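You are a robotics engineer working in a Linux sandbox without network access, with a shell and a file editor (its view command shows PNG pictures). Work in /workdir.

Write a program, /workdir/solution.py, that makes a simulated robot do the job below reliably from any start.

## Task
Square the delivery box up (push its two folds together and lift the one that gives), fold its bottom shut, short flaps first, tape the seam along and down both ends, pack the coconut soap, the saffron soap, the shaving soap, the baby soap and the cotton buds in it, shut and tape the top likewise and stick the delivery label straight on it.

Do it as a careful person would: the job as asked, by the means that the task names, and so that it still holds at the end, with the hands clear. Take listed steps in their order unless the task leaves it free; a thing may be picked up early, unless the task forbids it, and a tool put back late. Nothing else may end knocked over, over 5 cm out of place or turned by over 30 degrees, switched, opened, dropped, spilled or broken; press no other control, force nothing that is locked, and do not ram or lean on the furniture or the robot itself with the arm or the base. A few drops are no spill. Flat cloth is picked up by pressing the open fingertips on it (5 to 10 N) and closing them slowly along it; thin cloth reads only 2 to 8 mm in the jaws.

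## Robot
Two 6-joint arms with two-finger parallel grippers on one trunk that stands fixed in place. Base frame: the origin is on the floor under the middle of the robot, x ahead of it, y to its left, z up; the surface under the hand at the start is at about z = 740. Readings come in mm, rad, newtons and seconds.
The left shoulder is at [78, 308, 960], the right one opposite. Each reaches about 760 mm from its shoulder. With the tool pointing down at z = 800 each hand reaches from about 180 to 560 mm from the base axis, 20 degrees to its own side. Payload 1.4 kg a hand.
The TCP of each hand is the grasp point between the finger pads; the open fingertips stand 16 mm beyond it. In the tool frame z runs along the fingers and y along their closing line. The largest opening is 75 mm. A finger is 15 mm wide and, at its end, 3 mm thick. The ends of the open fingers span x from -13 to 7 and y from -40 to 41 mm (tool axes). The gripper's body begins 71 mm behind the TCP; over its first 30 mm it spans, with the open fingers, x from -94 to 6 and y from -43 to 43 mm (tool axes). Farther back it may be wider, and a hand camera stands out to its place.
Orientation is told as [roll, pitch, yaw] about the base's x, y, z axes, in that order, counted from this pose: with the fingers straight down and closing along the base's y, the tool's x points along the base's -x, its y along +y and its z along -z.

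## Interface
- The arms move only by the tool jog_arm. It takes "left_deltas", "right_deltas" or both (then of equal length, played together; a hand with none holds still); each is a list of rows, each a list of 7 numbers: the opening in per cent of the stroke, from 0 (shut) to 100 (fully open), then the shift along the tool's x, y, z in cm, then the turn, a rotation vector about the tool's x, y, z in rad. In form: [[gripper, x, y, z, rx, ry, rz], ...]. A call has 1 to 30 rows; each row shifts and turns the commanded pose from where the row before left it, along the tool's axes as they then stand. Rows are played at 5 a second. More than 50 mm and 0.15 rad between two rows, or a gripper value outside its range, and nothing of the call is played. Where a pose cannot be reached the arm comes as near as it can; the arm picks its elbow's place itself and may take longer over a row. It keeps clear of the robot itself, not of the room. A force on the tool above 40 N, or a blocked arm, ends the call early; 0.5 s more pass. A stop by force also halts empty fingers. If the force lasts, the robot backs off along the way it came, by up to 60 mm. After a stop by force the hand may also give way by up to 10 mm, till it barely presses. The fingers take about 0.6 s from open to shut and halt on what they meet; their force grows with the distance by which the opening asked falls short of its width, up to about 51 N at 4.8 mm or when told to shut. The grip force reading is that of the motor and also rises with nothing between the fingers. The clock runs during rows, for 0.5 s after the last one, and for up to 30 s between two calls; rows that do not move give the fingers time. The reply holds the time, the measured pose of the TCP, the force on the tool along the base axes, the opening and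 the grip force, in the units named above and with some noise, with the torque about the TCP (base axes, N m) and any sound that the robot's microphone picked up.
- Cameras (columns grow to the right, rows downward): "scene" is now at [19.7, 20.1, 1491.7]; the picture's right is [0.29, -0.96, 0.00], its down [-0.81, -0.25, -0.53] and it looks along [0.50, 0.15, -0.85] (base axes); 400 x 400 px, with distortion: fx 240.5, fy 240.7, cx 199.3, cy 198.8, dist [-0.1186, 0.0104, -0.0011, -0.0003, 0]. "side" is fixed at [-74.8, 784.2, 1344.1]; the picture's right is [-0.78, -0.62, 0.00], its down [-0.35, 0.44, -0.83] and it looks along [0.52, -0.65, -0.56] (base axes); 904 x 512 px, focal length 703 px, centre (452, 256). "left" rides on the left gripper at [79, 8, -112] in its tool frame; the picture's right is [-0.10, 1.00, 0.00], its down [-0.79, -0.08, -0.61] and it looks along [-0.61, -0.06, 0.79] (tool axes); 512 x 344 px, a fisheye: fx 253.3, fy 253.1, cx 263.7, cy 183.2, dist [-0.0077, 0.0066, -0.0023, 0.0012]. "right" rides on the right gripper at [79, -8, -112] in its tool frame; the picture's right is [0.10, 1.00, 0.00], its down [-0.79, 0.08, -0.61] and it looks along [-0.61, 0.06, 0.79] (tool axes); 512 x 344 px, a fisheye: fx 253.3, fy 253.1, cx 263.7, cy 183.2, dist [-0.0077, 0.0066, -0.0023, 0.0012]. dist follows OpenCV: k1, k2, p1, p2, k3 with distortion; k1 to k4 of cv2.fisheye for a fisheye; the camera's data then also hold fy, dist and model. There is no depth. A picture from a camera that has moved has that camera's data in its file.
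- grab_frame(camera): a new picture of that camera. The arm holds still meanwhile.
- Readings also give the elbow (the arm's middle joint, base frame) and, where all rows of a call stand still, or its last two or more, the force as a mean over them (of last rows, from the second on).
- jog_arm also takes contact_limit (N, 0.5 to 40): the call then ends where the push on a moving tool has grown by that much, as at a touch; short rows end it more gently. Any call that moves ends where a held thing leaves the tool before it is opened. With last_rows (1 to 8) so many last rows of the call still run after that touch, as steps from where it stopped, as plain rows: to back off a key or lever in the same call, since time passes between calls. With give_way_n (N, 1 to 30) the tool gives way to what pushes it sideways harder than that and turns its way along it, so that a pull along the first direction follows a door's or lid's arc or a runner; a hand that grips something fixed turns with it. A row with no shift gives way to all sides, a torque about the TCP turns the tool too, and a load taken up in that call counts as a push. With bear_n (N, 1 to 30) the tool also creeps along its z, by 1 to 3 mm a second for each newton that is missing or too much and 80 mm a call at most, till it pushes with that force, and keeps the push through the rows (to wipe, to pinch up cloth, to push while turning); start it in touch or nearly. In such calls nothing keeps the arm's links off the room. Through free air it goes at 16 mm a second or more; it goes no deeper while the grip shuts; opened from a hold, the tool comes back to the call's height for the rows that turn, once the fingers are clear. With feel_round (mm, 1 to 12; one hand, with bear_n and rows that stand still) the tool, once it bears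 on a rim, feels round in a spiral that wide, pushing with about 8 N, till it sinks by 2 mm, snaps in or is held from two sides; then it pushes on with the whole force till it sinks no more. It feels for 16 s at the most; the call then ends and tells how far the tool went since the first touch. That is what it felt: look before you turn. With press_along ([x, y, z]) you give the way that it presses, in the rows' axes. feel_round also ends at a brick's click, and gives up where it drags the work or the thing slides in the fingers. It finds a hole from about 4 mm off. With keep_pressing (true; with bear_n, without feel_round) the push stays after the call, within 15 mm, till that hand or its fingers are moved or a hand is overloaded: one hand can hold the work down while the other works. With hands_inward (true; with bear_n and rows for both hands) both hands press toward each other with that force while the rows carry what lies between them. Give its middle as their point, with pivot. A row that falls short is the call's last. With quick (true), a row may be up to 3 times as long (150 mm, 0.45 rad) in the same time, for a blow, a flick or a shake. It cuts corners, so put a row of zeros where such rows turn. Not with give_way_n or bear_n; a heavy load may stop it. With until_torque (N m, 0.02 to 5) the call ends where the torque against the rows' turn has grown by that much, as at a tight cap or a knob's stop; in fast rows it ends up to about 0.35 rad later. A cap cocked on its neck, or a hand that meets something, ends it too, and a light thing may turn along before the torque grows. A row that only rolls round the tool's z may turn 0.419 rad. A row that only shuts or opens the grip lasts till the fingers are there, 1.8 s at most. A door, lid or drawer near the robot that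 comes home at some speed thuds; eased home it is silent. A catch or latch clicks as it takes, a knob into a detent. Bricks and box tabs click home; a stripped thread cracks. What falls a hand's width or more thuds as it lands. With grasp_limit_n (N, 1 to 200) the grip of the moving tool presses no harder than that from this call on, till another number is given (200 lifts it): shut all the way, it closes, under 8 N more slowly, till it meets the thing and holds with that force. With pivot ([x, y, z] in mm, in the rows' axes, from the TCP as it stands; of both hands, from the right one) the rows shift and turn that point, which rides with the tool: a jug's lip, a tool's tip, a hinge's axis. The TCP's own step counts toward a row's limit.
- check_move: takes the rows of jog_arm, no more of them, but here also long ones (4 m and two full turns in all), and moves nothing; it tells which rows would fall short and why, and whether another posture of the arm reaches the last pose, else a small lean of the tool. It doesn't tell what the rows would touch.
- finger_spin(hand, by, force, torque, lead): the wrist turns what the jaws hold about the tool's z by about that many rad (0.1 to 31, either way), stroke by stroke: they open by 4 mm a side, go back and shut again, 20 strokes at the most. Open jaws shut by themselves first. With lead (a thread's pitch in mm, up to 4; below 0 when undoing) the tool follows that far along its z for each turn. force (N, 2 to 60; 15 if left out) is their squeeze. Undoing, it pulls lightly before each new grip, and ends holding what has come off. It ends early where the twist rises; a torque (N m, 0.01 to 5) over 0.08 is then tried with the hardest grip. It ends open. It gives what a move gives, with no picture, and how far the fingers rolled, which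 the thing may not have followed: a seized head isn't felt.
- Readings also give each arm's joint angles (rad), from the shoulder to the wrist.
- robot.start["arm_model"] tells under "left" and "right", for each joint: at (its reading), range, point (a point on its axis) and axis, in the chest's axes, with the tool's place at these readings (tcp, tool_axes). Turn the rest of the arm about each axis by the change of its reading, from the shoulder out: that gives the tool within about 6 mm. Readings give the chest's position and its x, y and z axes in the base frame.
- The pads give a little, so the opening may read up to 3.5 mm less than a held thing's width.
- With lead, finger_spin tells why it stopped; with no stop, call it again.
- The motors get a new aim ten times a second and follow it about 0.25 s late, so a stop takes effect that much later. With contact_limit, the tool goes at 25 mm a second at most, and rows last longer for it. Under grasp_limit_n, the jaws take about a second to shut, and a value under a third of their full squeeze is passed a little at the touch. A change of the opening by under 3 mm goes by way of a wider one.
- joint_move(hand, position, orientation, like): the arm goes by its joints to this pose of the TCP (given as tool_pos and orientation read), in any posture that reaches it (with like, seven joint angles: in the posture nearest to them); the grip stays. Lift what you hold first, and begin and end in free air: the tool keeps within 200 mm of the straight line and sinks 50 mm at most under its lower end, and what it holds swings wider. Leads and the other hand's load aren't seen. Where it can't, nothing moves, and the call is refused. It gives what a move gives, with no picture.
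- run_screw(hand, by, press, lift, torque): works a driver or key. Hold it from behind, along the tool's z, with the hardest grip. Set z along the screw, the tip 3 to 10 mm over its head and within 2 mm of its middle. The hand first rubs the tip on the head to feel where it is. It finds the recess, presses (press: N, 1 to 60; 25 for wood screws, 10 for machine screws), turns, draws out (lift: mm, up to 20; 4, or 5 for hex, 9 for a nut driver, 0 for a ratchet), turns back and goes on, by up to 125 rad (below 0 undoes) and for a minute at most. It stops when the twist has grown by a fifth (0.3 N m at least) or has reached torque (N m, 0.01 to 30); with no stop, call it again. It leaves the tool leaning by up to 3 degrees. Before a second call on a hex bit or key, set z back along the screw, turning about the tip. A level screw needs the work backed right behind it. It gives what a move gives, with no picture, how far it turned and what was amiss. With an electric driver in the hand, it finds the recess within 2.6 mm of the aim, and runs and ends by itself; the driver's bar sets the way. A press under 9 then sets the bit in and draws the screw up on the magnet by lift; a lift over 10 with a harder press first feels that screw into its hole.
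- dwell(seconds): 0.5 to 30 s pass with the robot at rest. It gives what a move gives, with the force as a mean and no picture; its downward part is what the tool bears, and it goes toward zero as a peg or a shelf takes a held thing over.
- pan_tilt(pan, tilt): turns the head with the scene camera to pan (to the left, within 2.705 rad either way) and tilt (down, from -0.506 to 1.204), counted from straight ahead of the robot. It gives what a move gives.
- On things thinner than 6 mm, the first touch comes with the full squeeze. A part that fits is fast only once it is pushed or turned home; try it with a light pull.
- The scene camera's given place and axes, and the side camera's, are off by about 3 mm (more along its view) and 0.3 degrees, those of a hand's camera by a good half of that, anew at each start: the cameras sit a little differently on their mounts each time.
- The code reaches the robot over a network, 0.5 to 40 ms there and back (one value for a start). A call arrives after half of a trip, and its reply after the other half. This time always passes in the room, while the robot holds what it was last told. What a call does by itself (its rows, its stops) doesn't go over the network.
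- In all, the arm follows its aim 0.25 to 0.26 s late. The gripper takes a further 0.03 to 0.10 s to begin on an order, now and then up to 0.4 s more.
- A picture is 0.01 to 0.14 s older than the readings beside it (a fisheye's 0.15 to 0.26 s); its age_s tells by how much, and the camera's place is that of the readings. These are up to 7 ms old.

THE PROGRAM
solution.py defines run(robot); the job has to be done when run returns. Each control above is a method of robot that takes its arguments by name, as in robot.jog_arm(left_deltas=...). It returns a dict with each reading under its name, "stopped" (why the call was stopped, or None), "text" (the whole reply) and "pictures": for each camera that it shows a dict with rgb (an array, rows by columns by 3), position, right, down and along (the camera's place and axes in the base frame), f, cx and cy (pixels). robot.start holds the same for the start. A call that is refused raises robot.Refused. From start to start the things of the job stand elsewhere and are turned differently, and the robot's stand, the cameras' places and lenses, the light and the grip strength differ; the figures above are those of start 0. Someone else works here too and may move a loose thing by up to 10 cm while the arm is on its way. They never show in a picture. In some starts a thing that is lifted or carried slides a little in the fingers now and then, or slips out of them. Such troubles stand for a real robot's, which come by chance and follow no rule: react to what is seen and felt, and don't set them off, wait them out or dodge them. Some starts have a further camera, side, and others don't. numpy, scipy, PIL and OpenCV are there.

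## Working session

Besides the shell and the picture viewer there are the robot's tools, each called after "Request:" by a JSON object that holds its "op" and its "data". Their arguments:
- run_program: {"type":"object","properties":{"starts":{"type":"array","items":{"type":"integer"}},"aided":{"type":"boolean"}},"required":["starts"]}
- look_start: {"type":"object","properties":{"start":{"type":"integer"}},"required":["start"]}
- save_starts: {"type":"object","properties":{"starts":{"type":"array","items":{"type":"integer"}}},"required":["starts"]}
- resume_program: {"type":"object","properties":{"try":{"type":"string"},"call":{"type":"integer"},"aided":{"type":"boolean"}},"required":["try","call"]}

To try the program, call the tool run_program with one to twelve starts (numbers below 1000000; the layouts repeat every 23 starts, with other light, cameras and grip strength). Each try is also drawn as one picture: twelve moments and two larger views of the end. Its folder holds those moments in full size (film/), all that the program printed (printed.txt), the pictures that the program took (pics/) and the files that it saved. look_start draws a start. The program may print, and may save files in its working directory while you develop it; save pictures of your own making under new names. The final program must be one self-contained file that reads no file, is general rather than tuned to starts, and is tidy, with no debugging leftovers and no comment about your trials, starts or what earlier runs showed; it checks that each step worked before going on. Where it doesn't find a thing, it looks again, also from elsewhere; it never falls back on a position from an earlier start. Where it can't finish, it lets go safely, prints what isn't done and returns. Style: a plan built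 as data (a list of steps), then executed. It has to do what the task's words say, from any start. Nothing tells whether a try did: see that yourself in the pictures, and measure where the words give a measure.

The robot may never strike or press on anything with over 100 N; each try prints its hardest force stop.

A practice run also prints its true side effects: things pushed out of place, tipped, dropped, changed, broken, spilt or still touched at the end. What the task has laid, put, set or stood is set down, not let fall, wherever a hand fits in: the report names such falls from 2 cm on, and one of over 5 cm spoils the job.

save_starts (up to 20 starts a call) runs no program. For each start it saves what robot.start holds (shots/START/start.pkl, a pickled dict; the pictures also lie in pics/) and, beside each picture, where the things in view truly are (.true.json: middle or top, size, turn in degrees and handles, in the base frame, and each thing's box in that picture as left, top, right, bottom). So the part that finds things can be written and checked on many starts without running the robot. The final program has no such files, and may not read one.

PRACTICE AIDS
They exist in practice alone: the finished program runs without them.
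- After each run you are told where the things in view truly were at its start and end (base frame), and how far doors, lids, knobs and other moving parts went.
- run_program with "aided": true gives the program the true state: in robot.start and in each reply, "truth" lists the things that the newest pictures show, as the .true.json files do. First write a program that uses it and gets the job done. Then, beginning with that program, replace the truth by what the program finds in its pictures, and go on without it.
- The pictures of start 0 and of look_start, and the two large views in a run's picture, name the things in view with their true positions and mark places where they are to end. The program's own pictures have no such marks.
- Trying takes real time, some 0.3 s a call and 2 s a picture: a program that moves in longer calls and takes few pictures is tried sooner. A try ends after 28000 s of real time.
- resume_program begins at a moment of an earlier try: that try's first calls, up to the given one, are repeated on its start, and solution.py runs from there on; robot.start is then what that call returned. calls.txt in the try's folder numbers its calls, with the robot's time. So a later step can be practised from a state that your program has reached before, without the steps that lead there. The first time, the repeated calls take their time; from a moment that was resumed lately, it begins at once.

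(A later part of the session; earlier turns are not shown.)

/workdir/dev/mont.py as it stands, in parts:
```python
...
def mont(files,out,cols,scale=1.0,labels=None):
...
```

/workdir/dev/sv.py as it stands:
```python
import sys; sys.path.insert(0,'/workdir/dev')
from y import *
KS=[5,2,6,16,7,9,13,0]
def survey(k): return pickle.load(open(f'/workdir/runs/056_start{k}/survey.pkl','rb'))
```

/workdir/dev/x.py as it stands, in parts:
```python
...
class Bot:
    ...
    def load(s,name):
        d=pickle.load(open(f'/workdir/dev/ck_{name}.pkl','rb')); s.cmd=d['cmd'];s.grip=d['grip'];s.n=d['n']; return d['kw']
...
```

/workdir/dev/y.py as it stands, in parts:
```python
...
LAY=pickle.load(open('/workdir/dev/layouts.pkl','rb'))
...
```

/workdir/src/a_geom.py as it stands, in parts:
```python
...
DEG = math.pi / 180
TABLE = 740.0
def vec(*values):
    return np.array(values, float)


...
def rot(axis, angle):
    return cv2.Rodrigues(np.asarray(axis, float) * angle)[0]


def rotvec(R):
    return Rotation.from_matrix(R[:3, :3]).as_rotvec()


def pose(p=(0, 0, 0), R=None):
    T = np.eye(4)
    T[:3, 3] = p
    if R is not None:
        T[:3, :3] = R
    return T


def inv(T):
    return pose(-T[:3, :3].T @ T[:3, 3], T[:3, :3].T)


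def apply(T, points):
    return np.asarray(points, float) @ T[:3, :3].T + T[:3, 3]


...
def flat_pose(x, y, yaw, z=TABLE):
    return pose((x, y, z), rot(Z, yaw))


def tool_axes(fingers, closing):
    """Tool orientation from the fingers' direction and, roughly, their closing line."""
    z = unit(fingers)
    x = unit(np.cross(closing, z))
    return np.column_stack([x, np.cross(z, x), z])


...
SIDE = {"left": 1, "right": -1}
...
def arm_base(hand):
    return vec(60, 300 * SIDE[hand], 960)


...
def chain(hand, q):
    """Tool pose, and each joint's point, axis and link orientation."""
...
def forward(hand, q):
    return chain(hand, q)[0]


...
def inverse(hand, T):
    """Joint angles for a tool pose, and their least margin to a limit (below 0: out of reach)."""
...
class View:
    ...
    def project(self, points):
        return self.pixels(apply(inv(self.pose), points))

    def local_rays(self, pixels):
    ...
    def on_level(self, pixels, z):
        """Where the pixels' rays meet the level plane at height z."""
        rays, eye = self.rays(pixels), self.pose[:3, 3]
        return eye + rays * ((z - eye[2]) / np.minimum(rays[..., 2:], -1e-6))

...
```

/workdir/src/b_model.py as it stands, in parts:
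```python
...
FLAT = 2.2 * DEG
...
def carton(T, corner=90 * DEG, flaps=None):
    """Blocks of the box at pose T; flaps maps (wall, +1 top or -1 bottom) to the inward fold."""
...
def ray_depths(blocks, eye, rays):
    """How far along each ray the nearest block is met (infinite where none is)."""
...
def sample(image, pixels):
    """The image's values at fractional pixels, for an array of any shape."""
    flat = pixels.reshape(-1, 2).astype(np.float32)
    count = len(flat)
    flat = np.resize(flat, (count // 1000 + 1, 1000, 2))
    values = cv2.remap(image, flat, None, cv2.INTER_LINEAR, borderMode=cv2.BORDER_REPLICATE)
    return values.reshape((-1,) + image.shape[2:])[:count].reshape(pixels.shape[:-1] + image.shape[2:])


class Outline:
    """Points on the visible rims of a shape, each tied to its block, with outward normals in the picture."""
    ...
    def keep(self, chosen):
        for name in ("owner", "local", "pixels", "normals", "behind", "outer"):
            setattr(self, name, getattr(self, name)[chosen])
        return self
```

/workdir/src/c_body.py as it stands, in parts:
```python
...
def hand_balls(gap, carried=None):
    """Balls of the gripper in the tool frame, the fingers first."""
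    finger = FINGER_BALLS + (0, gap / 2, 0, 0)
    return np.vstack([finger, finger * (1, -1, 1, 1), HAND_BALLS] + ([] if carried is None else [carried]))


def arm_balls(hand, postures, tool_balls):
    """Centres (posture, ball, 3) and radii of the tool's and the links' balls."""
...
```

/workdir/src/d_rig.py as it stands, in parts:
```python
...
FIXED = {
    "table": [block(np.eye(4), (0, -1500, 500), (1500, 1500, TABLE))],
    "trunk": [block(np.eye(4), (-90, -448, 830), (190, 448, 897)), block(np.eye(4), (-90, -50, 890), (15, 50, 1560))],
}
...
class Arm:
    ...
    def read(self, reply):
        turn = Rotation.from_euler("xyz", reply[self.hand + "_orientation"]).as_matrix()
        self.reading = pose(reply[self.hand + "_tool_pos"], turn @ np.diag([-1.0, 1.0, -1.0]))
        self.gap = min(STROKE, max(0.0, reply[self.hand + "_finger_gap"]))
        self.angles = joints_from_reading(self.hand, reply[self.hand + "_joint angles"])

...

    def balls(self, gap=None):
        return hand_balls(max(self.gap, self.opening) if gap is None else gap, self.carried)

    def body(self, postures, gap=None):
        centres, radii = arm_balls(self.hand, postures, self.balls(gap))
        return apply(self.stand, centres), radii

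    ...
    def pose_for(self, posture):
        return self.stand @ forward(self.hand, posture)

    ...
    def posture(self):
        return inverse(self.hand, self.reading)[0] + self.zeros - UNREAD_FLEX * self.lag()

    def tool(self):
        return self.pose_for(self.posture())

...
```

View /workdir/view/a.jpg

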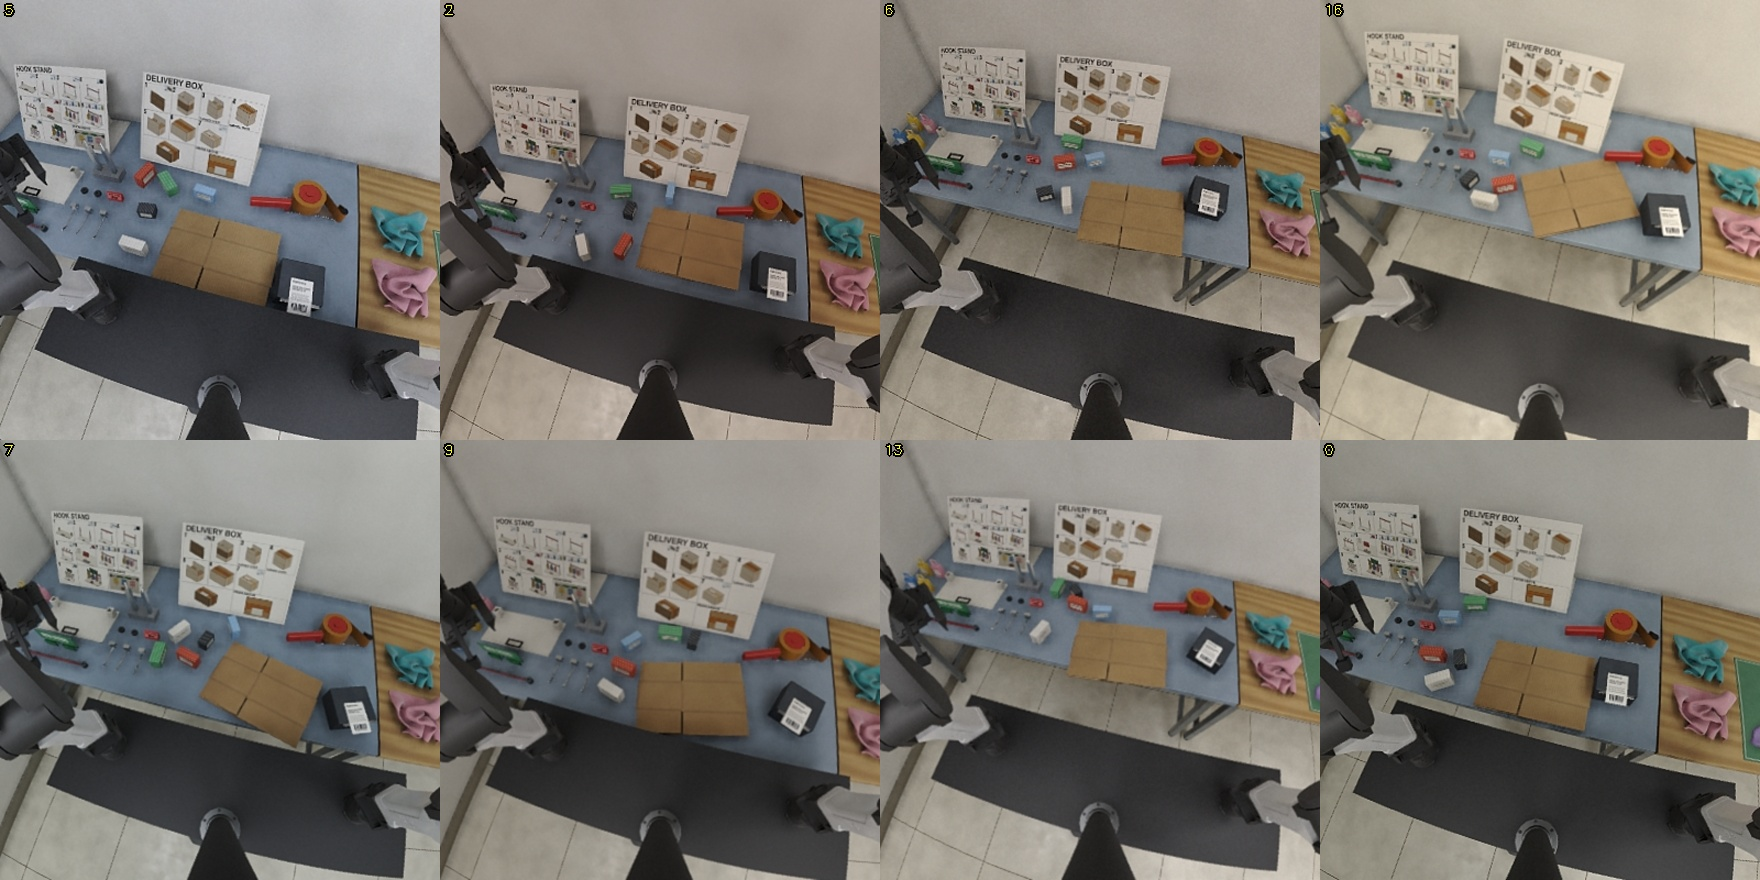

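View /workdir/view/b.jpg

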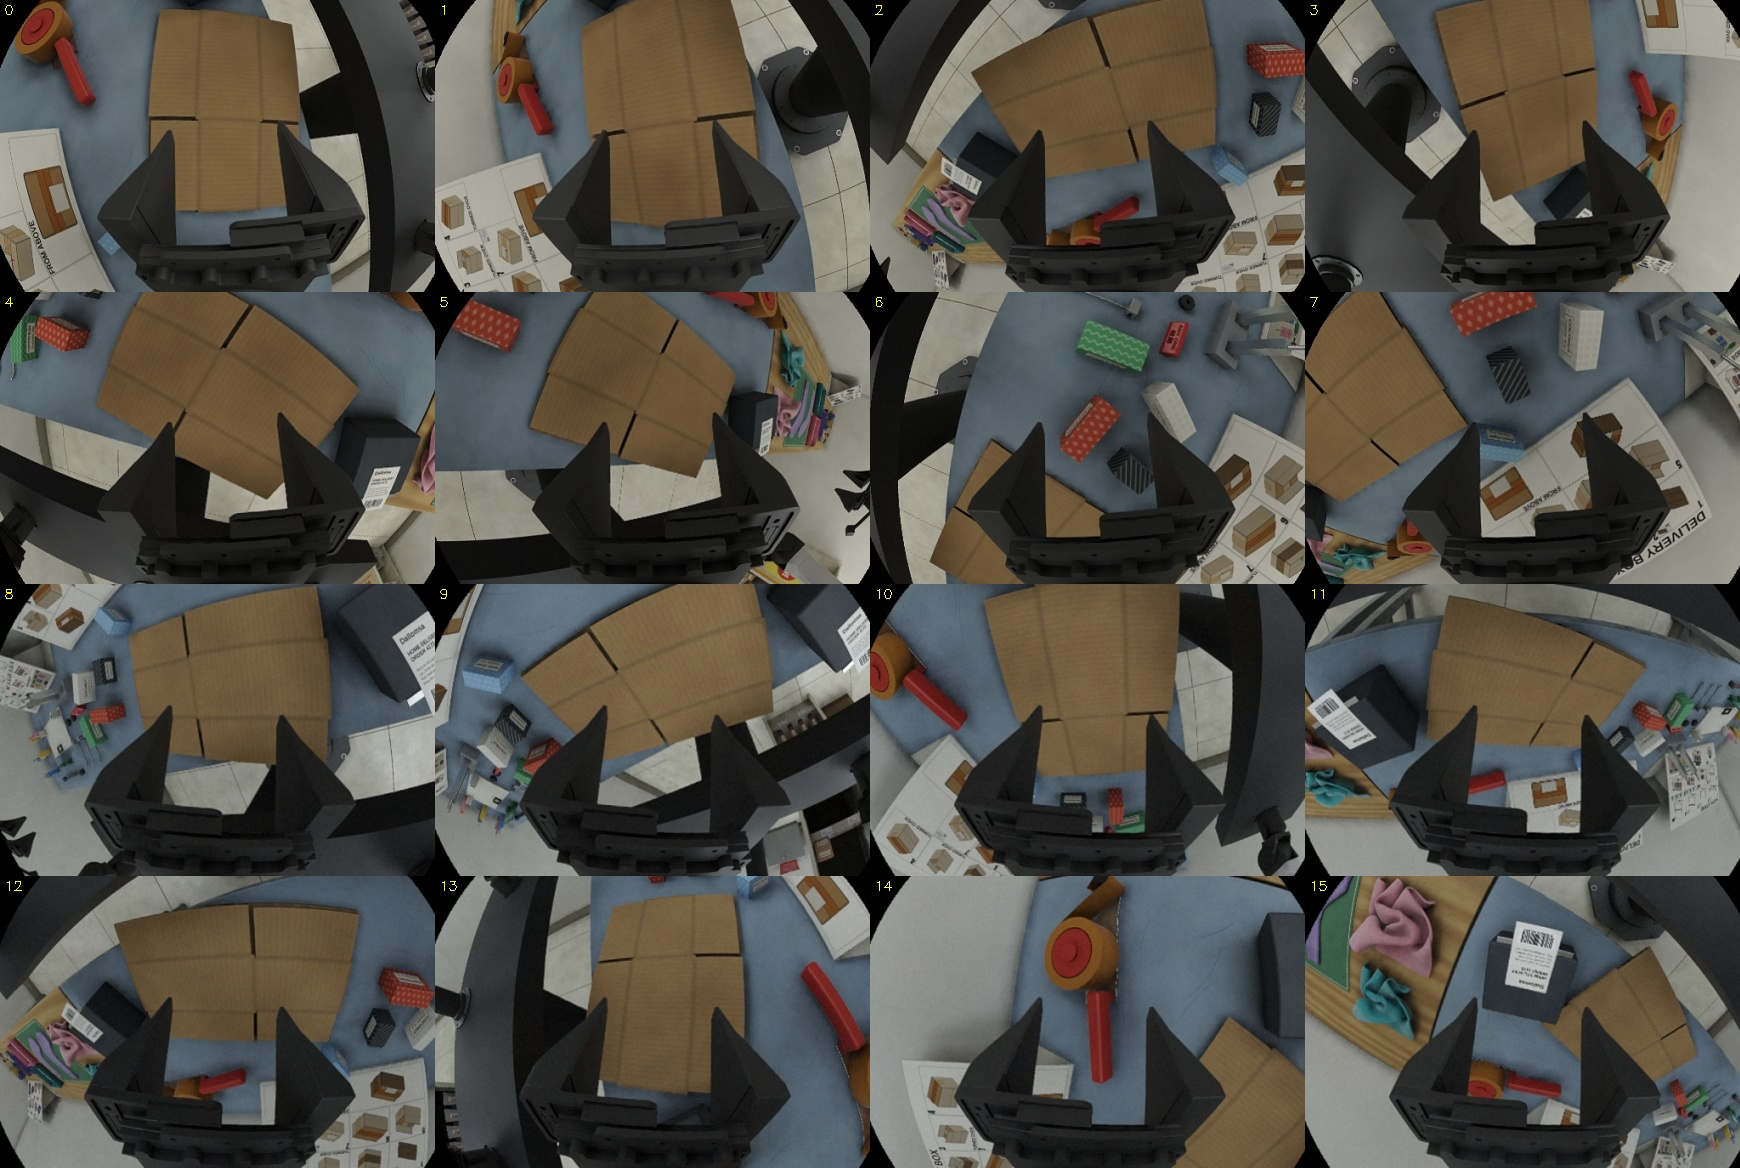

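```bash
cd /workdir && python3 -c "
import sys; sys.path.insert(0,'dev')
from sv import *
ims=[cv2.resize(survey(k)[0]['pic']['rgb'][20:200,110:310,::-1],None,fx=4,fy=4,interpolation=cv2.INTER_CUBIC) for k in (5,2)]
S=survey(7); ims+=[cv2.resize(S[1]['pic']['rgb'][140:320,0:200,::-1],None,fx=4,fy=4,interpolation=cv2.INTER_CUBIC),cv2.resize(S[8]['pic']['rgb'][160:340,160:360,::-1][::-1,::-1],None,fx=4,fy=4,interpolation=cv2.INTER_CUBIC)]
mont(ims,'view/a.jpg',2,0.9)
"; grep -h -o '"goal[^}]*' shots/0/pics/*.true.json | head; python3 -c "
import json
d=json.load(open('/workdir/shots/0/pics/000_side.true.json')); print(d.keys()); print([t for t in d['things'] if 'label' in t['name']]); print({k:v for k,v in d.items() if k!='things'})"
```

```text
dict_keys(['time_s', 'things'])
[{'name': 'delivery label', 'centre': [360.0, -126.0, 815.0], 'size': [58.0, 90.0, 0.0], 'yaw': -88.0, 'tilt': 0, 'foot_top_z': [814.0, 816.0], 'box': [559, 170, 594, 195]}, {'name': 'label feeder', 'centre': [398.0, -125.0, 777.0], 'size': [120.0, 118.0, 75.0], 'yaw': -88.0, 'tilt': 0, 'foot_top_z': [740.0, 815.0], 'box': [519, 156, 599, 239]}]
{'time_s': 0.0}
```

View /workdir/view/a.jpg

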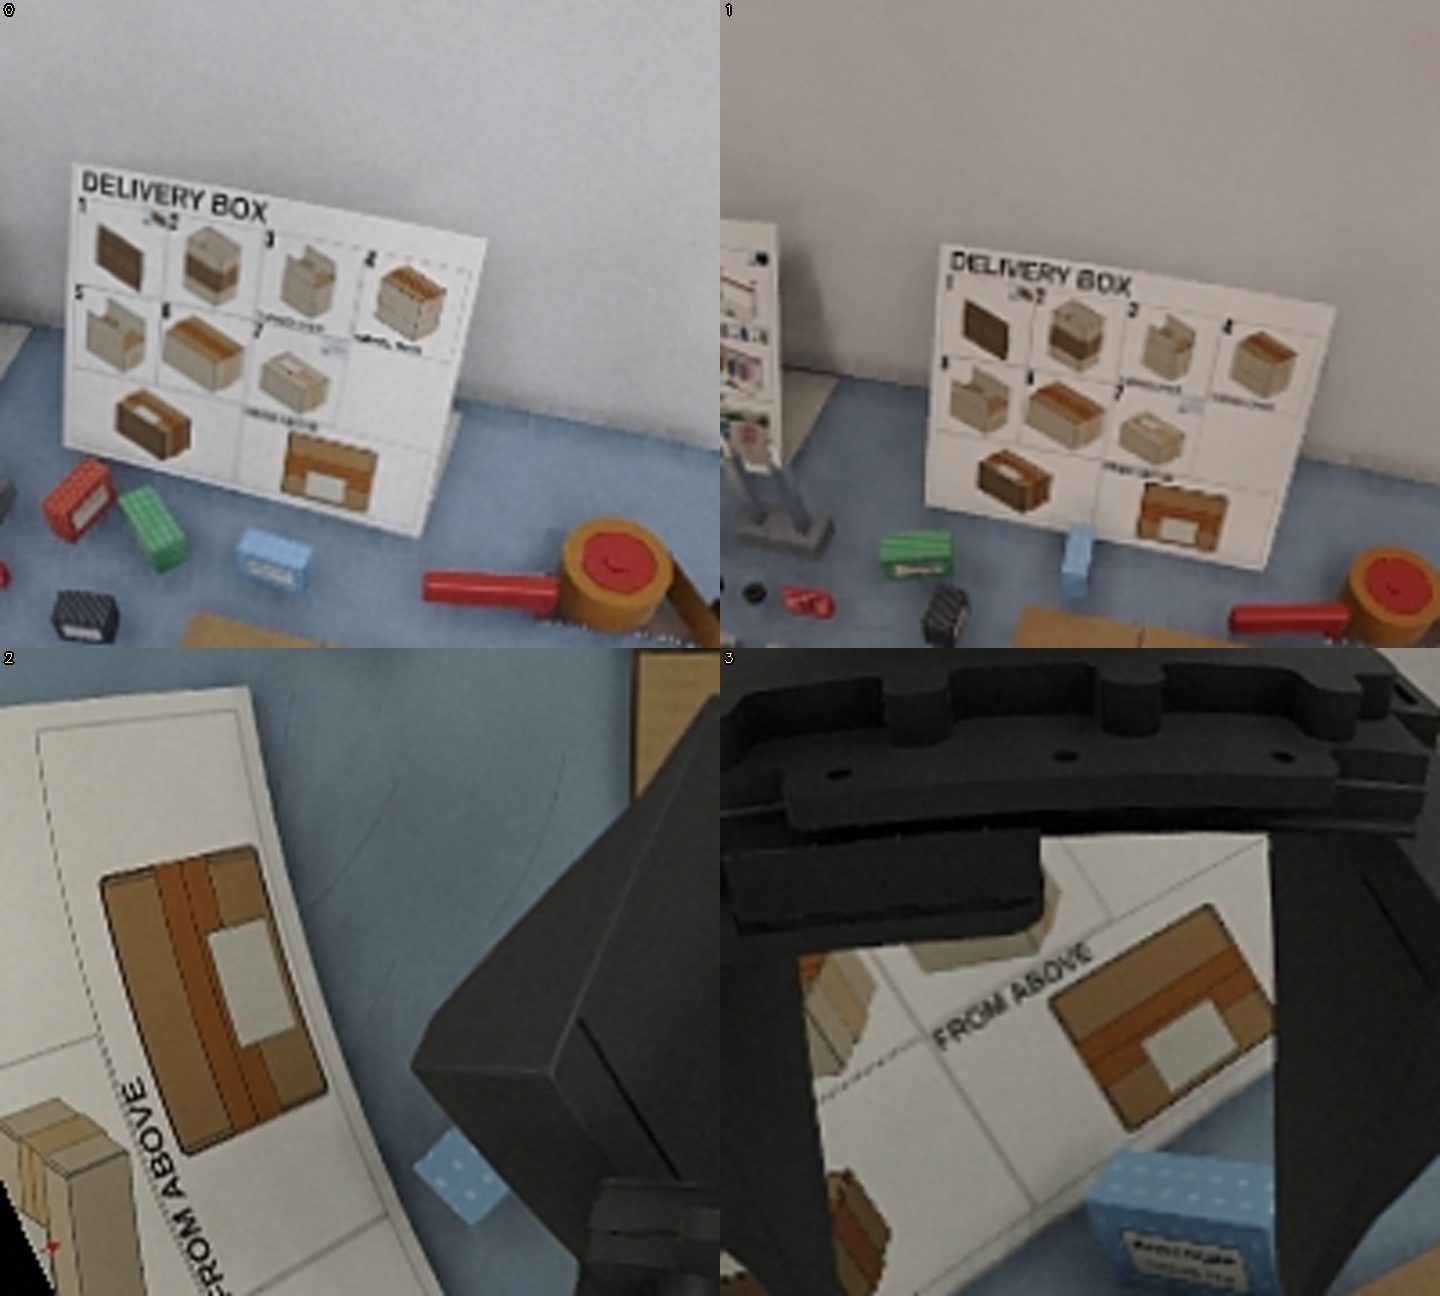

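```bash
cd /workdir
cat > src/e_sight.py <<'E'
from d_rig import *

# ----------------------------------------------------------------------------------------------
# Finding shapes in pictures
# ----------------------------------------------------------------------------------------------

# Ranges of warmth, greenness and lightness (logarithmic), counted from the bench's own colour.
COLOURS = {
    "bench": [((-0.12, 0.13), (-0.06, 0.06), (-0.7, 0.35))],
    "card": [((0.42, 1.2), (-0.05, 0.22), (-1.4, 0.5))],
}
SOFT_EDGE = vec(0.1, 0.05, 0.14)
CAMERA_MOUNT = {hand: pose((79, 8 * s, -112), tool_axes((-0.61, -0.06 * s, 0.79), (-0.79, -0.08 * s, -0.61)))
                for hand, s in SIDE.items()}


class Sight(View):
    """A view with its colours, and with the parts that the robot itself hides."""

    def __init__(self, data, rig, camera, bench=None):
        super().__init__(data)
        self.camera, self.likenesses = camera, {}
        if camera in SIDE:
            arm = rig.arms[camera]
            self.angles, self.mount = arm.posture() - arm.zeros, inv(arm.reading) @ self.pose
            self.pose = arm.tool() @ self.mount
        self.grid = np.dstack(np.meshgrid(np.arange(1.5, self.width, 4), np.arange(1.5, self.height, 4)))
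        eye, rays = self.pose[:3, 3], self.rays(self.grid)
        hidden = np.isfinite(ray_depths(FIXED["trunk"], eye, rays))
        for hand, arm in rig.arms.items():
            centres, radii = arm.body(arm.posture(), arm.gap, bare=True)
            ways = centres[0] - eye
            square = (ways ** 2).sum(1) - (radii + (2 if hand == camera else 8)) ** 2
            seen = np.linalg.norm(ways, axis=1) > 55
            hidden |= (rays @ ways[seen].T > np.sqrt(square[seen])).any(-1)
        self.hidden = self._full_size(hidden)
        light = np.log(cv2.GaussianBlur(self.rgb.astype(np.float32), (0, 0), 0.8) + 10)
        red, green, blue = light[..., 0], light[..., 1], light[..., 2]
        tints = np.dstack([red - blue, green - (red + blue) / 2, light.mean(2)])
        ahead = np.abs(self.on_level(self.grid, TABLE)[..., :2] - (520, 100)) < (330, 520)
        self.bench = self._bench_colour(sample(tints, self.grid)[ahead.all(-1) & self.usable(self.grid)], bench)
        self.tints = tints - self.bench.astype(np.float32)

    @staticmethod
    def _bench_colour(tints, known):
        """The commonest colour among the bluest pixels, or near the colour known from before."""
        colour = np.median(tints[tints[:, 0] <= np.percentile(tints[:, 0], 20)], 0) if known is None else known
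        for _ in range(4):
            near = (np.abs(tints - colour) < (0.1, 0.06, 0.45)).all(1)
            if near.sum() > 150:
                colour = np.median(tints[near], 0)
        return colour

    def _full_size(self, coarse):
        return cv2.resize(coarse.astype(np.float32), (self.width, self.height)) > 0.1

    def covered(self, blocks):
        return self._full_size(np.isfinite(ray_depths(blocks, self.pose[:3, 3], self.rays(self.grid))))

    def likeness(self, colour):
        """How much each pixel looks like the colour, from 0 to 1."""
        if colour not in self.likenesses:
            best = 0.0
            for ranges in COLOURS[colour]:
                low, high = np.transpose(ranges)
                depth = np.minimum(self.tints - low, high - self.tints) / SOFT_EDGE
                best = np.maximum(best, np.clip(depth.min(-1) + 0.5, 0, 1))
            self.likenesses[colour] = best.astype(np.float32)
        return self.likenesses[colour]

    def edges(self, outline, colour, reach):
        """Keeps the outline's points that have an edge of the colour within reach, and moves them onto it."""
        steps = np.arange(-reach - 3, reach + 3.01, 0.25)
        pixels = outline.pixels[:, None] + steps[:, None] * outline.normals[:, None]
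        slope = ndimage.gaussian_filter1d(sample(self.rgb.astype(np.float32), pixels), 3, axis=1, order=1)
        like = ndimage.uniform_filter1d(sample(self.likeness(colour), pixels), 7, axis=1)
        usable = self.usable(pixels)
        strength = (np.linalg.norm(slope[:, 12:-12], axis=-1) * (like[:, 2:-22] - 0.7 * like[:, 22:-2])
                    * usable[:, :-24] * usable[:, 24:])
        best = strength.argmax(1)
        outline.pixels = pixels[np.arange(len(best)), best + 12]
        return outline.keep((strength.max(1, initial=0) > 0.6) & (best > 0) & (best < strength.shape[1] - 1))


def settle(views, shape, values, spread, colour, screens=(), reaches=(6, 3, 2), cameras=None):
    """The values that lay the shape's outline on the edges seen, and the share of the outline that lies on one."""
    start = values = np.array(values, float)
    for reach in reaches:
        for view, T in zip(views, cameras(values) if cameras else ()):
            view.pose = T
        outlines = [Outline(view, shape(values), screens) for view in views]
        total = sum(outline.outer.sum() for outline in outlines)
        outlines = [view.edges(o.keep(o.outer), colour, reach) for view, o in zip(views, outlines)]

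        def misses(scaled):
            trial = start + scaled * spread
            blocks, poses = shape(trial), cameras(trial) if cameras else [view.pose for view in views]
            return np.concatenate([((view.pixels(apply(inv(T), o.points(blocks))) - o.pixels) * o.normals).sum(1)
                                   for view, T, o in zip(views, poses, outlines)])

        scaled = robust_fit(misses, (values - start) / spread, reach / 4)
        values = start + scaled * spread
    for view, T in zip(views, cameras(values) if cameras else ()):
        view.pose = T
    return values, (np.abs(misses(scaled)) < 1.5).sum() / max(total, 12)


def robust_fit(misses, scaled, scale, rounds=3):
    """Least squares that heed far misses little and keep the scaled values near zero."""
    for _ in range(rounds):
        now = misses(scaled)
        slopes = np.column_stack([(misses(scaled + 1e-3 * step) - now) / 1e-3 for step in np.eye(len(scaled))])
        change = np.zeros(len(scaled))
        for width in (4, 2, 1, 1, 1):
            weighted = slopes.T / (1 + ((now + slopes @ change) / (width * scale)) ** 2)
            change = -np.linalg.solve(weighted @ slopes + np.eye(len(scaled)), weighted @ now + scaled)
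        scaled = scaled + change
    return scaled


def contrast(views, blocks, colour, screens=(), shifts=np.zeros((1, 3))):
    """For each shift of the shape, how much more of the colour lies just inside its outline than just outside."""
    total, count = np.zeros(len(shifts)), np.zeros(len(shifts))
    for view in views:
        outline = Outline(view, blocks, screens, 10.0)
        outline.keep(outline.outer)
        points = outline.points(blocks)
        pixels = view.project(points + shifts[:, None])
        width = np.maximum(5 * view.focal[0] / np.linalg.norm(points - view.pose[:3, 3], axis=1), 2)[:, None]
        inside, outside = pixels - width * outline.normals, pixels + width * outline.normals
        seen, like = view.usable(inside) & view.usable(outside), view.likeness(colour)
        total += ((sample(like, inside) - 0.7 * sample(like, outside)) * seen).sum(1)
        count += seen.sum(1)
    return total / (np.maximum(count, 0.6 * count.max()) + 3)


def search(views, shape, seeds, colour, screens=(), within=18, step=6):
    """The best of the seeds (x, y and further values of the shape) when each may shift within so many mm."""
    offsets = np.arange(-within, within + 1, step)
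    shifts = np.array([(x, y, 0) for x in offsets for y in offsets], float)
    best = -np.inf, None
    for seed in seeds:
        scores = contrast(views, shape(seed), colour, screens, shifts)
        if scores.max() > best[0]:
            best = scores.max(), np.r_[seed[:2] + shifts[scores.argmax(), :2], seed[2:]]
    return best


CELL = 5.0
FLOOR = np.dstack(np.meshgrid(np.arange(80, 1000, CELL), np.arange(-650, 800, CELL), [TABLE], indexing="ij"))


def patches(views, colour, height, size, count):
    """The places on the bench where the views agree most that a patch of the colour lies at this height."""
    total, seen = np.zeros(FLOOR.shape[:2]), 0.3
    for view in views:
        pixels = view.project(FLOOR + Z * height)
        usable = view.usable(pixels)
        total, seen = total + sample(view.likeness(colour), pixels) * usable, seen + usable
    share = (total / seen) ** 2
    share = ndimage.gaussian_filter(share, size / 3 / CELL) - 0.7 * ndimage.gaussian_filter(share, size / CELL)
    peaks = share == ndimage.maximum_filter(share, int(size / CELL) | 1)
    return FLOOR[peaks][np.argsort(-share[peaks])[:count], :2]


def swing_onto(view, blocks, colour):
    """Points of the outline and the pixels where they show, for a camera that may be turned by some degrees."""
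    outline = Outline(view, blocks, spacing=14.0)
    outline.keep(outline.outer)
    angles = np.arange(-7, 7.1, 0.8) * DEG
    swings = Rotation.from_rotvec([(a, b, c) for a in angles for b in angles for c in angles[1::3]]).as_matrix()
    like = cv2.GaussianBlur(view.likeness(colour), (0, 0), 2)
    inside, outside = (sample(like, view.pixels(view.local_rays(outline.pixels + out * outline.normals) @ swings))
                       for out in (-4, 4))
    return outline.points(blocks), view.pixels(view.local_rays(outline.pixels) @ swings[(inside - outside).sum(1).argmax()])


def calibrate(arm, views, blocks):
    """Finds the arm's joint zeros and its stand from its camera's views of the flat box."""
    spread = np.r_[vec(0.6, 0.6, 0.6, 3, 2, 4) * DEG, 10, 5, 4, vec(0.6, 0.8) * DEG]
    base = pose(arm_base(arm.hand))

    def cameras(values):
        arm.zeros, arm.stand = values[:6], base @ pose(values[6:9], rot((*values[9:], 0), 1)) @ inv(base)
        return [arm.pose_for(view.angles + arm.zeros) @ view.mount for view in views]

    rough = [swing_onto(view, blocks, "card") for view in views]

    def misses(scaled):
        return np.concatenate([(view.pixels(apply(inv(T), points)) - pixels).ravel() / 10
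                               for view, T, (points, pixels) in zip(views, cameras(scaled * spread), rough)])

    values = robust_fit(misses, np.zeros(11), 0.5) * spread
    return settle(views, lambda _: blocks, values, spread, "card", reaches=(12, 6, 3, 2.5), cameras=cameras)[1]
E
python3 - <<'E'
import re
s=open('/workdir/src/d_rig.py').read()
s=s.replace('''    def balls(self, gap=None):
        return hand_balls(max(self.gap, self.opening) if gap is None else gap, self.carried)

    def body(self, postures, gap=None):
        centres, radii = arm_balls(self.hand, postures, self.balls(gap))
''','''    def body(self, postures, gap=None, bare=False):
        balls = hand_balls(max(self.gap, self.opening) if gap is None else gap, None if bare else self.carried)
        centres, radii = arm_balls(self.hand, postures, balls)
''')
open('/workdir/src/d_rig.py','w').write(s)
s=open('/workdir/src/b_model.py').read()
s=s.replace('''    flat = np.resize(flat, (count // 1000 + 1, 1000, 2))''','''    flat = np.pad(flat, ((0, 1000 - count % 1000), (0, 0))).reshape(-1, 1000, 2)''')
open('/workdir/src/b_model.py','w').write(s)
E
cat > dev/t1.py <<'E'
import sys,time; sys.path.insert(0,'/workdir/dev')
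from sv import *
from e_sight import *
LYING=pose((0,0,6.3),np.column_stack([-Y,Z,-X]))
flat=lambda v:list(carton(flat_pose(*v)@LYING,FLAT).values())
class R: pass
out={}
for k in KS:
    t=time.time(); S=survey(k); V=[]; bench={}
    for e in S:
        R.arms=e['arms']; v=Sight(e['pic'],R,e['cam'],bench.get(e['cam'])); bench[e['cam']]=v.bench; V.append(v)
    t1=time.time()
    sc,b=search(V[:1],flat,[np.r_[p,a*DEG] for p in patches(V[:1],'card',10,200,2) for a in range(-42,43,6)],'card',within=42)
    b,sh=settle(V[:1],flat,b,vec(30,30,.3),'card'); l=LAY[k]['box']; t2=time.time()
    print(k,'box',round(sc,2),round(sh,2),(b-(l[0],l[1],(l[2]+90)*DEG))/(1,1,DEG))
    for h in SIDE:
        a=R.arms[h]; W=[v for v in V if v.camera==h]; sh=calibrate(a,W,flat(b)); B=pose(arm_base(h)); D=inv(B)@a.stand@B
        print('  ',h,round(sh,2),a.zeros/DEG,D[:3,3],rotvec(D)/DEG,np.ptp([v.bench for v in W],axis=0))
    print('   time',round(t1-t,1),round(t2-t1,1),round(time.time()-t2,1))
    for v in V: v.likenesses={}
    pickle.dump((V,b,R.arms),open(f'/tmp/sv{k}.pkl','wb'))
E
python3 dev/t1.py
```

```text
5 box 0.86 0.99 [5.69 1.94 0.04]
   left 0.7 [-0.22 -0.51  1.88 -1.67  0.05 -5.02] [3.35 5.23 0.17] [ 0.42 -1.04  0.  ] [0.02 0.   0.23]
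   right 0.72 [-0.48 -0.28  1.58 -1.13  2.2  -0.77] [ 5.24  0.46 -0.47] [-0.68 -1.53  0.  ] [0.03 0.01 0.3 ]
   time 0.4 0.5 1.8
2 box 0.95 0.93 [-1.74  8.84  0.38]
   left 0.66 [ 0.76 -2.26  1.73 -0.27  0.62 -1.94] [0.23 1.42 5.1 ] [1.62 0.67 0.  ] [0.02 0.   0.18]
   right 0.73 [ 0.3  -0.49  2.73 -1.83 -1.19 -3.48] [ 1.34 10.8   3.49] [ 0.06 -1.13  0.  ] [0.02 0.   0.24]
   time 0.5 0.6 2.1
6 box 0.86 0.99 [ 2.14 -2.88 -0.11]
   left 0.91 [ 0.47  0.75  0.32  2.92  0.04 -2.08] [15.37 -3.16  0.46] [ 0.49 -0.41  0.  ] [0.02 0.   0.2 ]
   right 0.69 [ 0.19 -0.99 -0.15 -2.81  0.69 -5.62] [-12.51  -4.05  -7.94] [-0.38 -0.76  0.  ] [0.01 0.   0.16]
   time 0.4 0.5 1.7
16 box 0.82 0.92 [ 4.27 -0.94  0.17]
   left 0.74 [-0.18 -1.71  1.21  0.03  1.91  4.89] [ 4.66 -9.23  0.05] [0.91 0.26 0.  ] [0.02 0.   0.18]
   right 0.64 [-0.13  2.54  0.42 -2.65  1.64  0.75] [-3.23 -4.49  8.55] [-0.83 -1.85  0.  ] [0.02 0.   0.22]
   time 0.4 0.5 1.8
7 box 0.89 0.94 [-3.76  1.08  0.09]
   left 0.76 [ 0.53 -1.95  0.57 -0.99 -2.76  1.23] [-5.72  3.44  5.95] [2.38 0.53 0.  ] [0.01 0.   0.18]
   right 0.79 [-0.05 -1.6   1.58  1.12  2.23  5.39] [ 6.39 -6.23 -3.8 ] [-0.84 -0.18  0.  ] [0.02 0.   0.18]
   time 0.4 0.5 1.7
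9 box 0.95 0.97 [-1.67 -2.86  0.08]
   left 0.73 [-0.66 -1.58  1.54 -1.9   1.55 -1.65] [-1.52 -5.78  2.4 ] [0.96 0.24 0.  ] [0.02 0.   0.11]
   right 0.72 [0.57 0.3  1.2  3.54 0.19 2.92] [20.25 -7.22 -1.16] [-0.7  -0.75  0.  ] [0.02 0.01 0.11]
   time 0.4 0.4 1.8
13 box 0.93 0.98 [ 2.79  3.31 -0.29]
   left 0.82 [ 0.94 -0.6   0.94  2.68 -1.65 -0.15] [16.7   1.16 -3.39] [ 0.9  -0.37  0.  ] [0.02 0.   0.14]
   right 0.89 [ 1.06  0.41  0.48 -2.38 -2.6   1.78] [-7.25 -0.64 -3.16] [ 0.52 -1.01  0.  ] [0.01 0.   0.16]
   time 0.4 0.5 1.8
0 box 0.96 1.0 [-7.1   5.4  -0.58]
   left 0.65 [-0.32 -2.46  1.9   3.85  0.07  2.7 ] [14.67  4.33 -6.13] [ 0.17 -0.14  0.  ] [0.02 0.01 0.12]
   right 0.69 [-0.76  0.64 -0.14 -1.62  1.2  -1.77] [-16.32   5.26  -2.55] [-0.67 -1.28  0.  ] [0.01 0.   0.17]
   time 0.4 0.5 2.2
```

```bash
cd /workdir && cat >> dev/sv.py <<'E'
from e_sight import *
def over(v,shapes,scale=1,crop=None,outer=True):
    im=cv2.resize(np.ascontiguousarray(v.rgb[:,:,::-1]),None,fx=scale,fy=scale,interpolation=cv2.INTER_CUBIC)
    if v.hidden is not None:
        e=cv2.Canny(cv2.resize(v.hidden.astype(np.uint8)*255,im.shape[1::-1],interpolation=cv2.INTER_NEAREST),10,20)>0; im[e]=(255,0,255)
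    for b in shapes:
        o=Outline(v,b,spacing=6)
        if outer: o.keep(o.outer)
        for p in o.pixels: cv2.circle(im,(int((p[0]+.5)*scale*4),int((p[1]+.5)*scale*4)),4,(0,255,0),-1,shift=2)
    if crop is not None:
        c=(v.project(crop[0])*scale).astype(int); r=int(crop[1]*scale); im=cv2.getRectSubPix(im,(2*r,2*r),(float(c[0]),float(c[1])))
    return im
LYING=pose((0,0,6.3),np.column_stack([-Y,Z,-X]))
flat=lambda v:list(carton(flat_pose(*v)@LYING,FLAT).values())
def cal(k): return pickle.load(open(f'/tmp/sv{k}.pkl','rb'))
E
python3 -c "
import sys; sys.path.insert(0,'dev')
from sv import *
V,b,A=cal(0); mont([over(v,[flat(b)],1.15) for v in V[1:7]],'view/a.jpg',3)"
```

```text
(no output)
```

View /workdir/view/a.jpg

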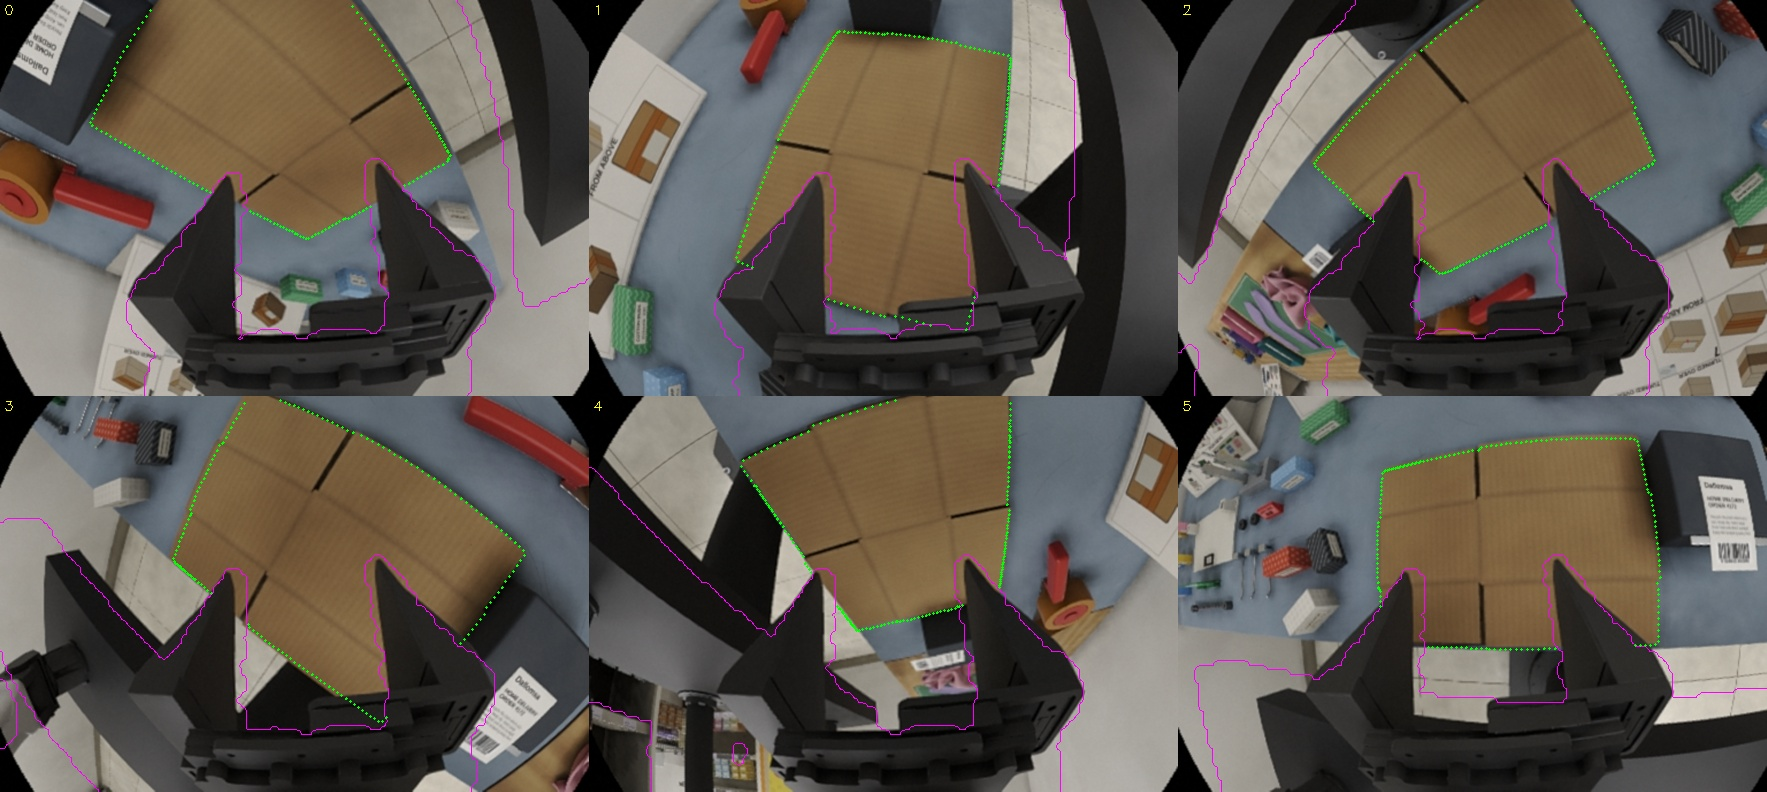

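```bash
cd /workdir && cat > dev/t2.py <<'E'
import sys,time; sys.path.insert(0,'/workdir/dev')
from sv import *
def grav(h,q):
    T,P,A,Fr=chain(h,q)
    ms=[(1,1.47,(P[1]+P[2])/2),(2,0.98,(P[2]+P[3])/2),(3,0.47,P[4]),(4,0.4,P[4]+Fr[4]@X*30),(5,0.7,P[4]+Fr[5]@vec(80,0,-12))]
    return np.array([sum(np.cross((c-P[j])/1000,-Z*9.81*m)@A[j] for k,m,c in ms if k>=j) for j in range(6)])
for k in (0,2,7):
  V,b,A=cal(k)
  for h in SIDE:
    arm=A[h]; W=[v for v in V if v.camera==h]; base=pose(arm_base(h)); D=inv(base)@arm.stand@base; v0=np.r_[arm.zeros,D[:3,3],rotvec(D)[:2]]
    Q=np.array([inverse(h,PARK[h])[0]]+[v.angles for v in W]); d=np.diff(Q,axis=0); sg=np.tanh(d/.05); d/=abs(d).max(1)[:,None]; G=[grav(h,v.angles) for v in W]
    for name,ex in (('none',[0]*19),('lag',[1]+[0]*18),('backlash',[0]+[1]*6+[0]*12),('mount',[0]*7+[1]*6+[0]*6),('grav',[0]*13+[1]*6),('all',[1]*19)):
        spread=np.r_[vec(0.6,0.6,0.6,3,2,4)*DEG,10,8,4,vec(0.6,0.8)*DEG,(vec(*ex)+1e-6)*np.r_[2*DEG,[.5*DEG]*6,2,2,2,[.3*DEG]*3,[.5*DEG]*6]]
        def cams(x):
            S=base@pose(x[6:9],rot((*x[9:11],0),1))@inv(base)
            return [S@forward(h,v.angles+x[:6]+x[11]*d[i]+x[12:18]*sg[i]+x[24:]*np.tanh(G[i]/.05))@v.mount@pose(x[18:21],rot(x[21:24],1)) for i,v in enumerate(W)]
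        x,sh=settle(W,lambda _,B=flat(b):B,np.r_[v0,np.zeros(19)],spread,'card',reaches=(8,4,3,2.5),cameras=cams)
        print(k,h,name,round(sh,2),x[:6]/DEG,(x[11:]/np.r_[[DEG]*7,1,1,1,[DEG]*9])[np.array(ex)>0])
E
python3 dev/t2.py
```

```text
0 left none 0.69 [-0.53 -3.43  3.48  2.5   0.07  2.61] []
0 left lag 0.68 [-0.64 -0.14  1.08  3.4   0.16  2.66] [-0.76]
0 left backlash 0.79 [ 0.11 -1.93  0.87  4.16  0.05  3.32] [-0.04  0.1   0.08 -0.34  0.31 -0.16]
0 left mount 0.81 [-0.29 -1.22  2.71  2.4   0.27  3.18] [ 0.87  0.45 -2.4  -0.56 -0.11 -0.13]
0 left grav 0.7 [ 0.27 -1.77  1.48  3.77 -0.01  3.53] [ 0.    0.48 -0.29  0.39  0.17 -0.29]
0 left all 0.91 [-0.37 -1.03  1.01  4.53  0.02  3.11] [-0.34  0.1  -0.21 -0.19 -0.29 -0.07  0.08  1.07 -0.72  0.97 -0.37  0.07 -0.01  0.    0.99 -0.61  0.2   0.21 -0.47]
0 right none 0.69 [-0.82  0.71 -0.17 -1.63  1.21 -1.8 ] []
0 right lag 0.68 [-1.    0.88 -0.22 -1.63  1.23 -1.91] [-0.24]
0 right backlash 0.79 [-1.51  0.11 -0.28 -0.95  1.15 -2.27] [-0.01  0.17 -0.15 -0.36 -0.01 -0.84]
0 right mount 0.83 [-1.05  1.77 -0.08 -2.08  0.83 -2.15] [ 0.82  0.43 -2.71 -0.36  0.16  0.07]
0 right grav 0.77 [-0.69  1.7  -0.29 -2.53  0.8  -1.69] [ 0.    0.74 -0.1   0.35  0.14  0.54]
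0 right all 0.88 [-1.4   0.95 -0.26 -1.67  0.89 -2.38] [-0.17 -0.07  0.03 -0.   -0.11  0.16 -0.21  0.35  0.87 -1.3  -0.29  0.16  0.1   0.    0.22 -0.08 -0.07  0.03  0.15]
2 left none 0.7 [ 0.77 -3.54  2.5  -0.41  0.51 -1.85] []
2 left lag 0.73 [ 0.36 -2.97  2.77 -1.01  0.33 -1.78] [-0.47]
2 left backlash 0.73 [ 0.52 -3.56  2.4  -0.33  0.44 -2.  ] [-0.05  0.09 -0.08 -0.11  0.09 -0.06]
2 left mount 0.81 [ 0.65 -1.57  1.61 -0.22  0.71 -1.61] [-0.62  0.39  2.03 -0.22 -0.07 -0.02]
2 left grav 0.78 [ 0.57 -2.21  2.32 -1.46  0.79 -1.61] [0.   0.03 0.41 0.42 0.32 0.46]
2 left all 0.87 [ 0.4  -1.34  1.51 -0.76  0.93 -1.67] [ 0.06 -0.09 -0.02 -0.03 -0.05 -0.06 -0.09 -0.01 -0.05  4.37 -0.08 -0.17 -0.12  0.    0.64 -0.15  0.33  0.11 -0.1 ]
2 right none 0.73 [ 0.25 -0.69  2.93 -1.92 -1.14 -3.53] []
2 right lag 0.75 [ 0.54  0.97  1.23 -1.26 -1.52 -3.76] [-0.38]
2 right backlash 0.91 [ 0.45  1.15  0.99 -1.15 -1.65 -3.45] [-0.17 -0.09  0.04 -0.25 -0.22 -0.03]
2 right mount 0.85 [ 0.76  0.55  1.37 -1.02 -1.51 -3.16] [-0.38  1.61 -7.49 -0.16  0.13  0.13]
2 right grav 0.85 [ 0.06  0.28  1.68 -0.67 -1.46 -3.78] [ 0.    0.54 -0.73  0.38 -0.07  0.4 ]
2 right all 0.91 [ 0.5   0.37  1.23 -0.61 -1.38 -3.39] [ 0.07 -0.33 -0.03  0.   -0.13 -0.2  -0.26 -1.05 -2.08 -3.69 -0.26  0.09  0.14  0.    0.6  -1.05  0.14  0.   -0.15]
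7 left none 0.77 [ 0.49 -2.5   0.89 -1.24 -2.81  1.26] []
7 left lag 0.83 [-0.06 -1.95  0.82 -1.07 -2.72  0.79] [-0.41]
7 left backlash 0.9 [ 0.03 -1.59  0.41 -0.44 -2.58  0.72] [-0.3   0.12 -0.16 -0.4  -0.21 -0.12]
7 left mount 0.88 [ 1.13 -0.03 -0.84 -0.14 -2.66  2.  ] [ 1.21  1.45 -5.17 -0.4  -0.12 -0.17]
7 left grav 0.83 [ 0.74 -1.03  0.57 -1.46 -2.37  1.43] [ 0.    0.64  0.    0.33  0.2  -0.65]
7 left all 0.92 [ 0.11 -0.74  0.03 -0.66 -2.31  1.03] [-0.15 -0.17 -0.03 -0.07 -0.12 -0.04 -0.02  0.99 -0.64 -2.25 -0.34 -0.18 -0.2   0.    0.84 -0.38  0.12 -0.03  0.15]
7 right none 0.78 [-0.06 -2.03  1.9   1.01  2.28  5.42] []
7 right lag 0.78 [ 0.01 -2.07  1.93  0.98  2.25  5.51] [0.09]
7 right backlash 0.82 [-0.28 -1.19  1.65  0.87  2.51  5.14] [-0.18 -0.    0.1   0.02 -0.35 -0.29]
7 right mount 0.87 [-0.5  -0.53  1.28  1.07  2.33  4.93] [-1.12  2.5  -2.89 -0.09  0.03  0.08]
7 right grav 0.86 [-0.19 -1.33  1.72  0.82  2.27  4.98] [0.   0.19 0.1  0.06 0.28 0.84]
7 right all 0.92 [-0.5  -0.45  1.04  1.07  2.34  4.69] [-0.16  0.04  0.12  0.1   0.06 -0.05  0.07 -1.81 -0.15  0.48 -0.26  0.06  0.14  0.    0.8  -0.38  0.26  0.05  0.61]
```

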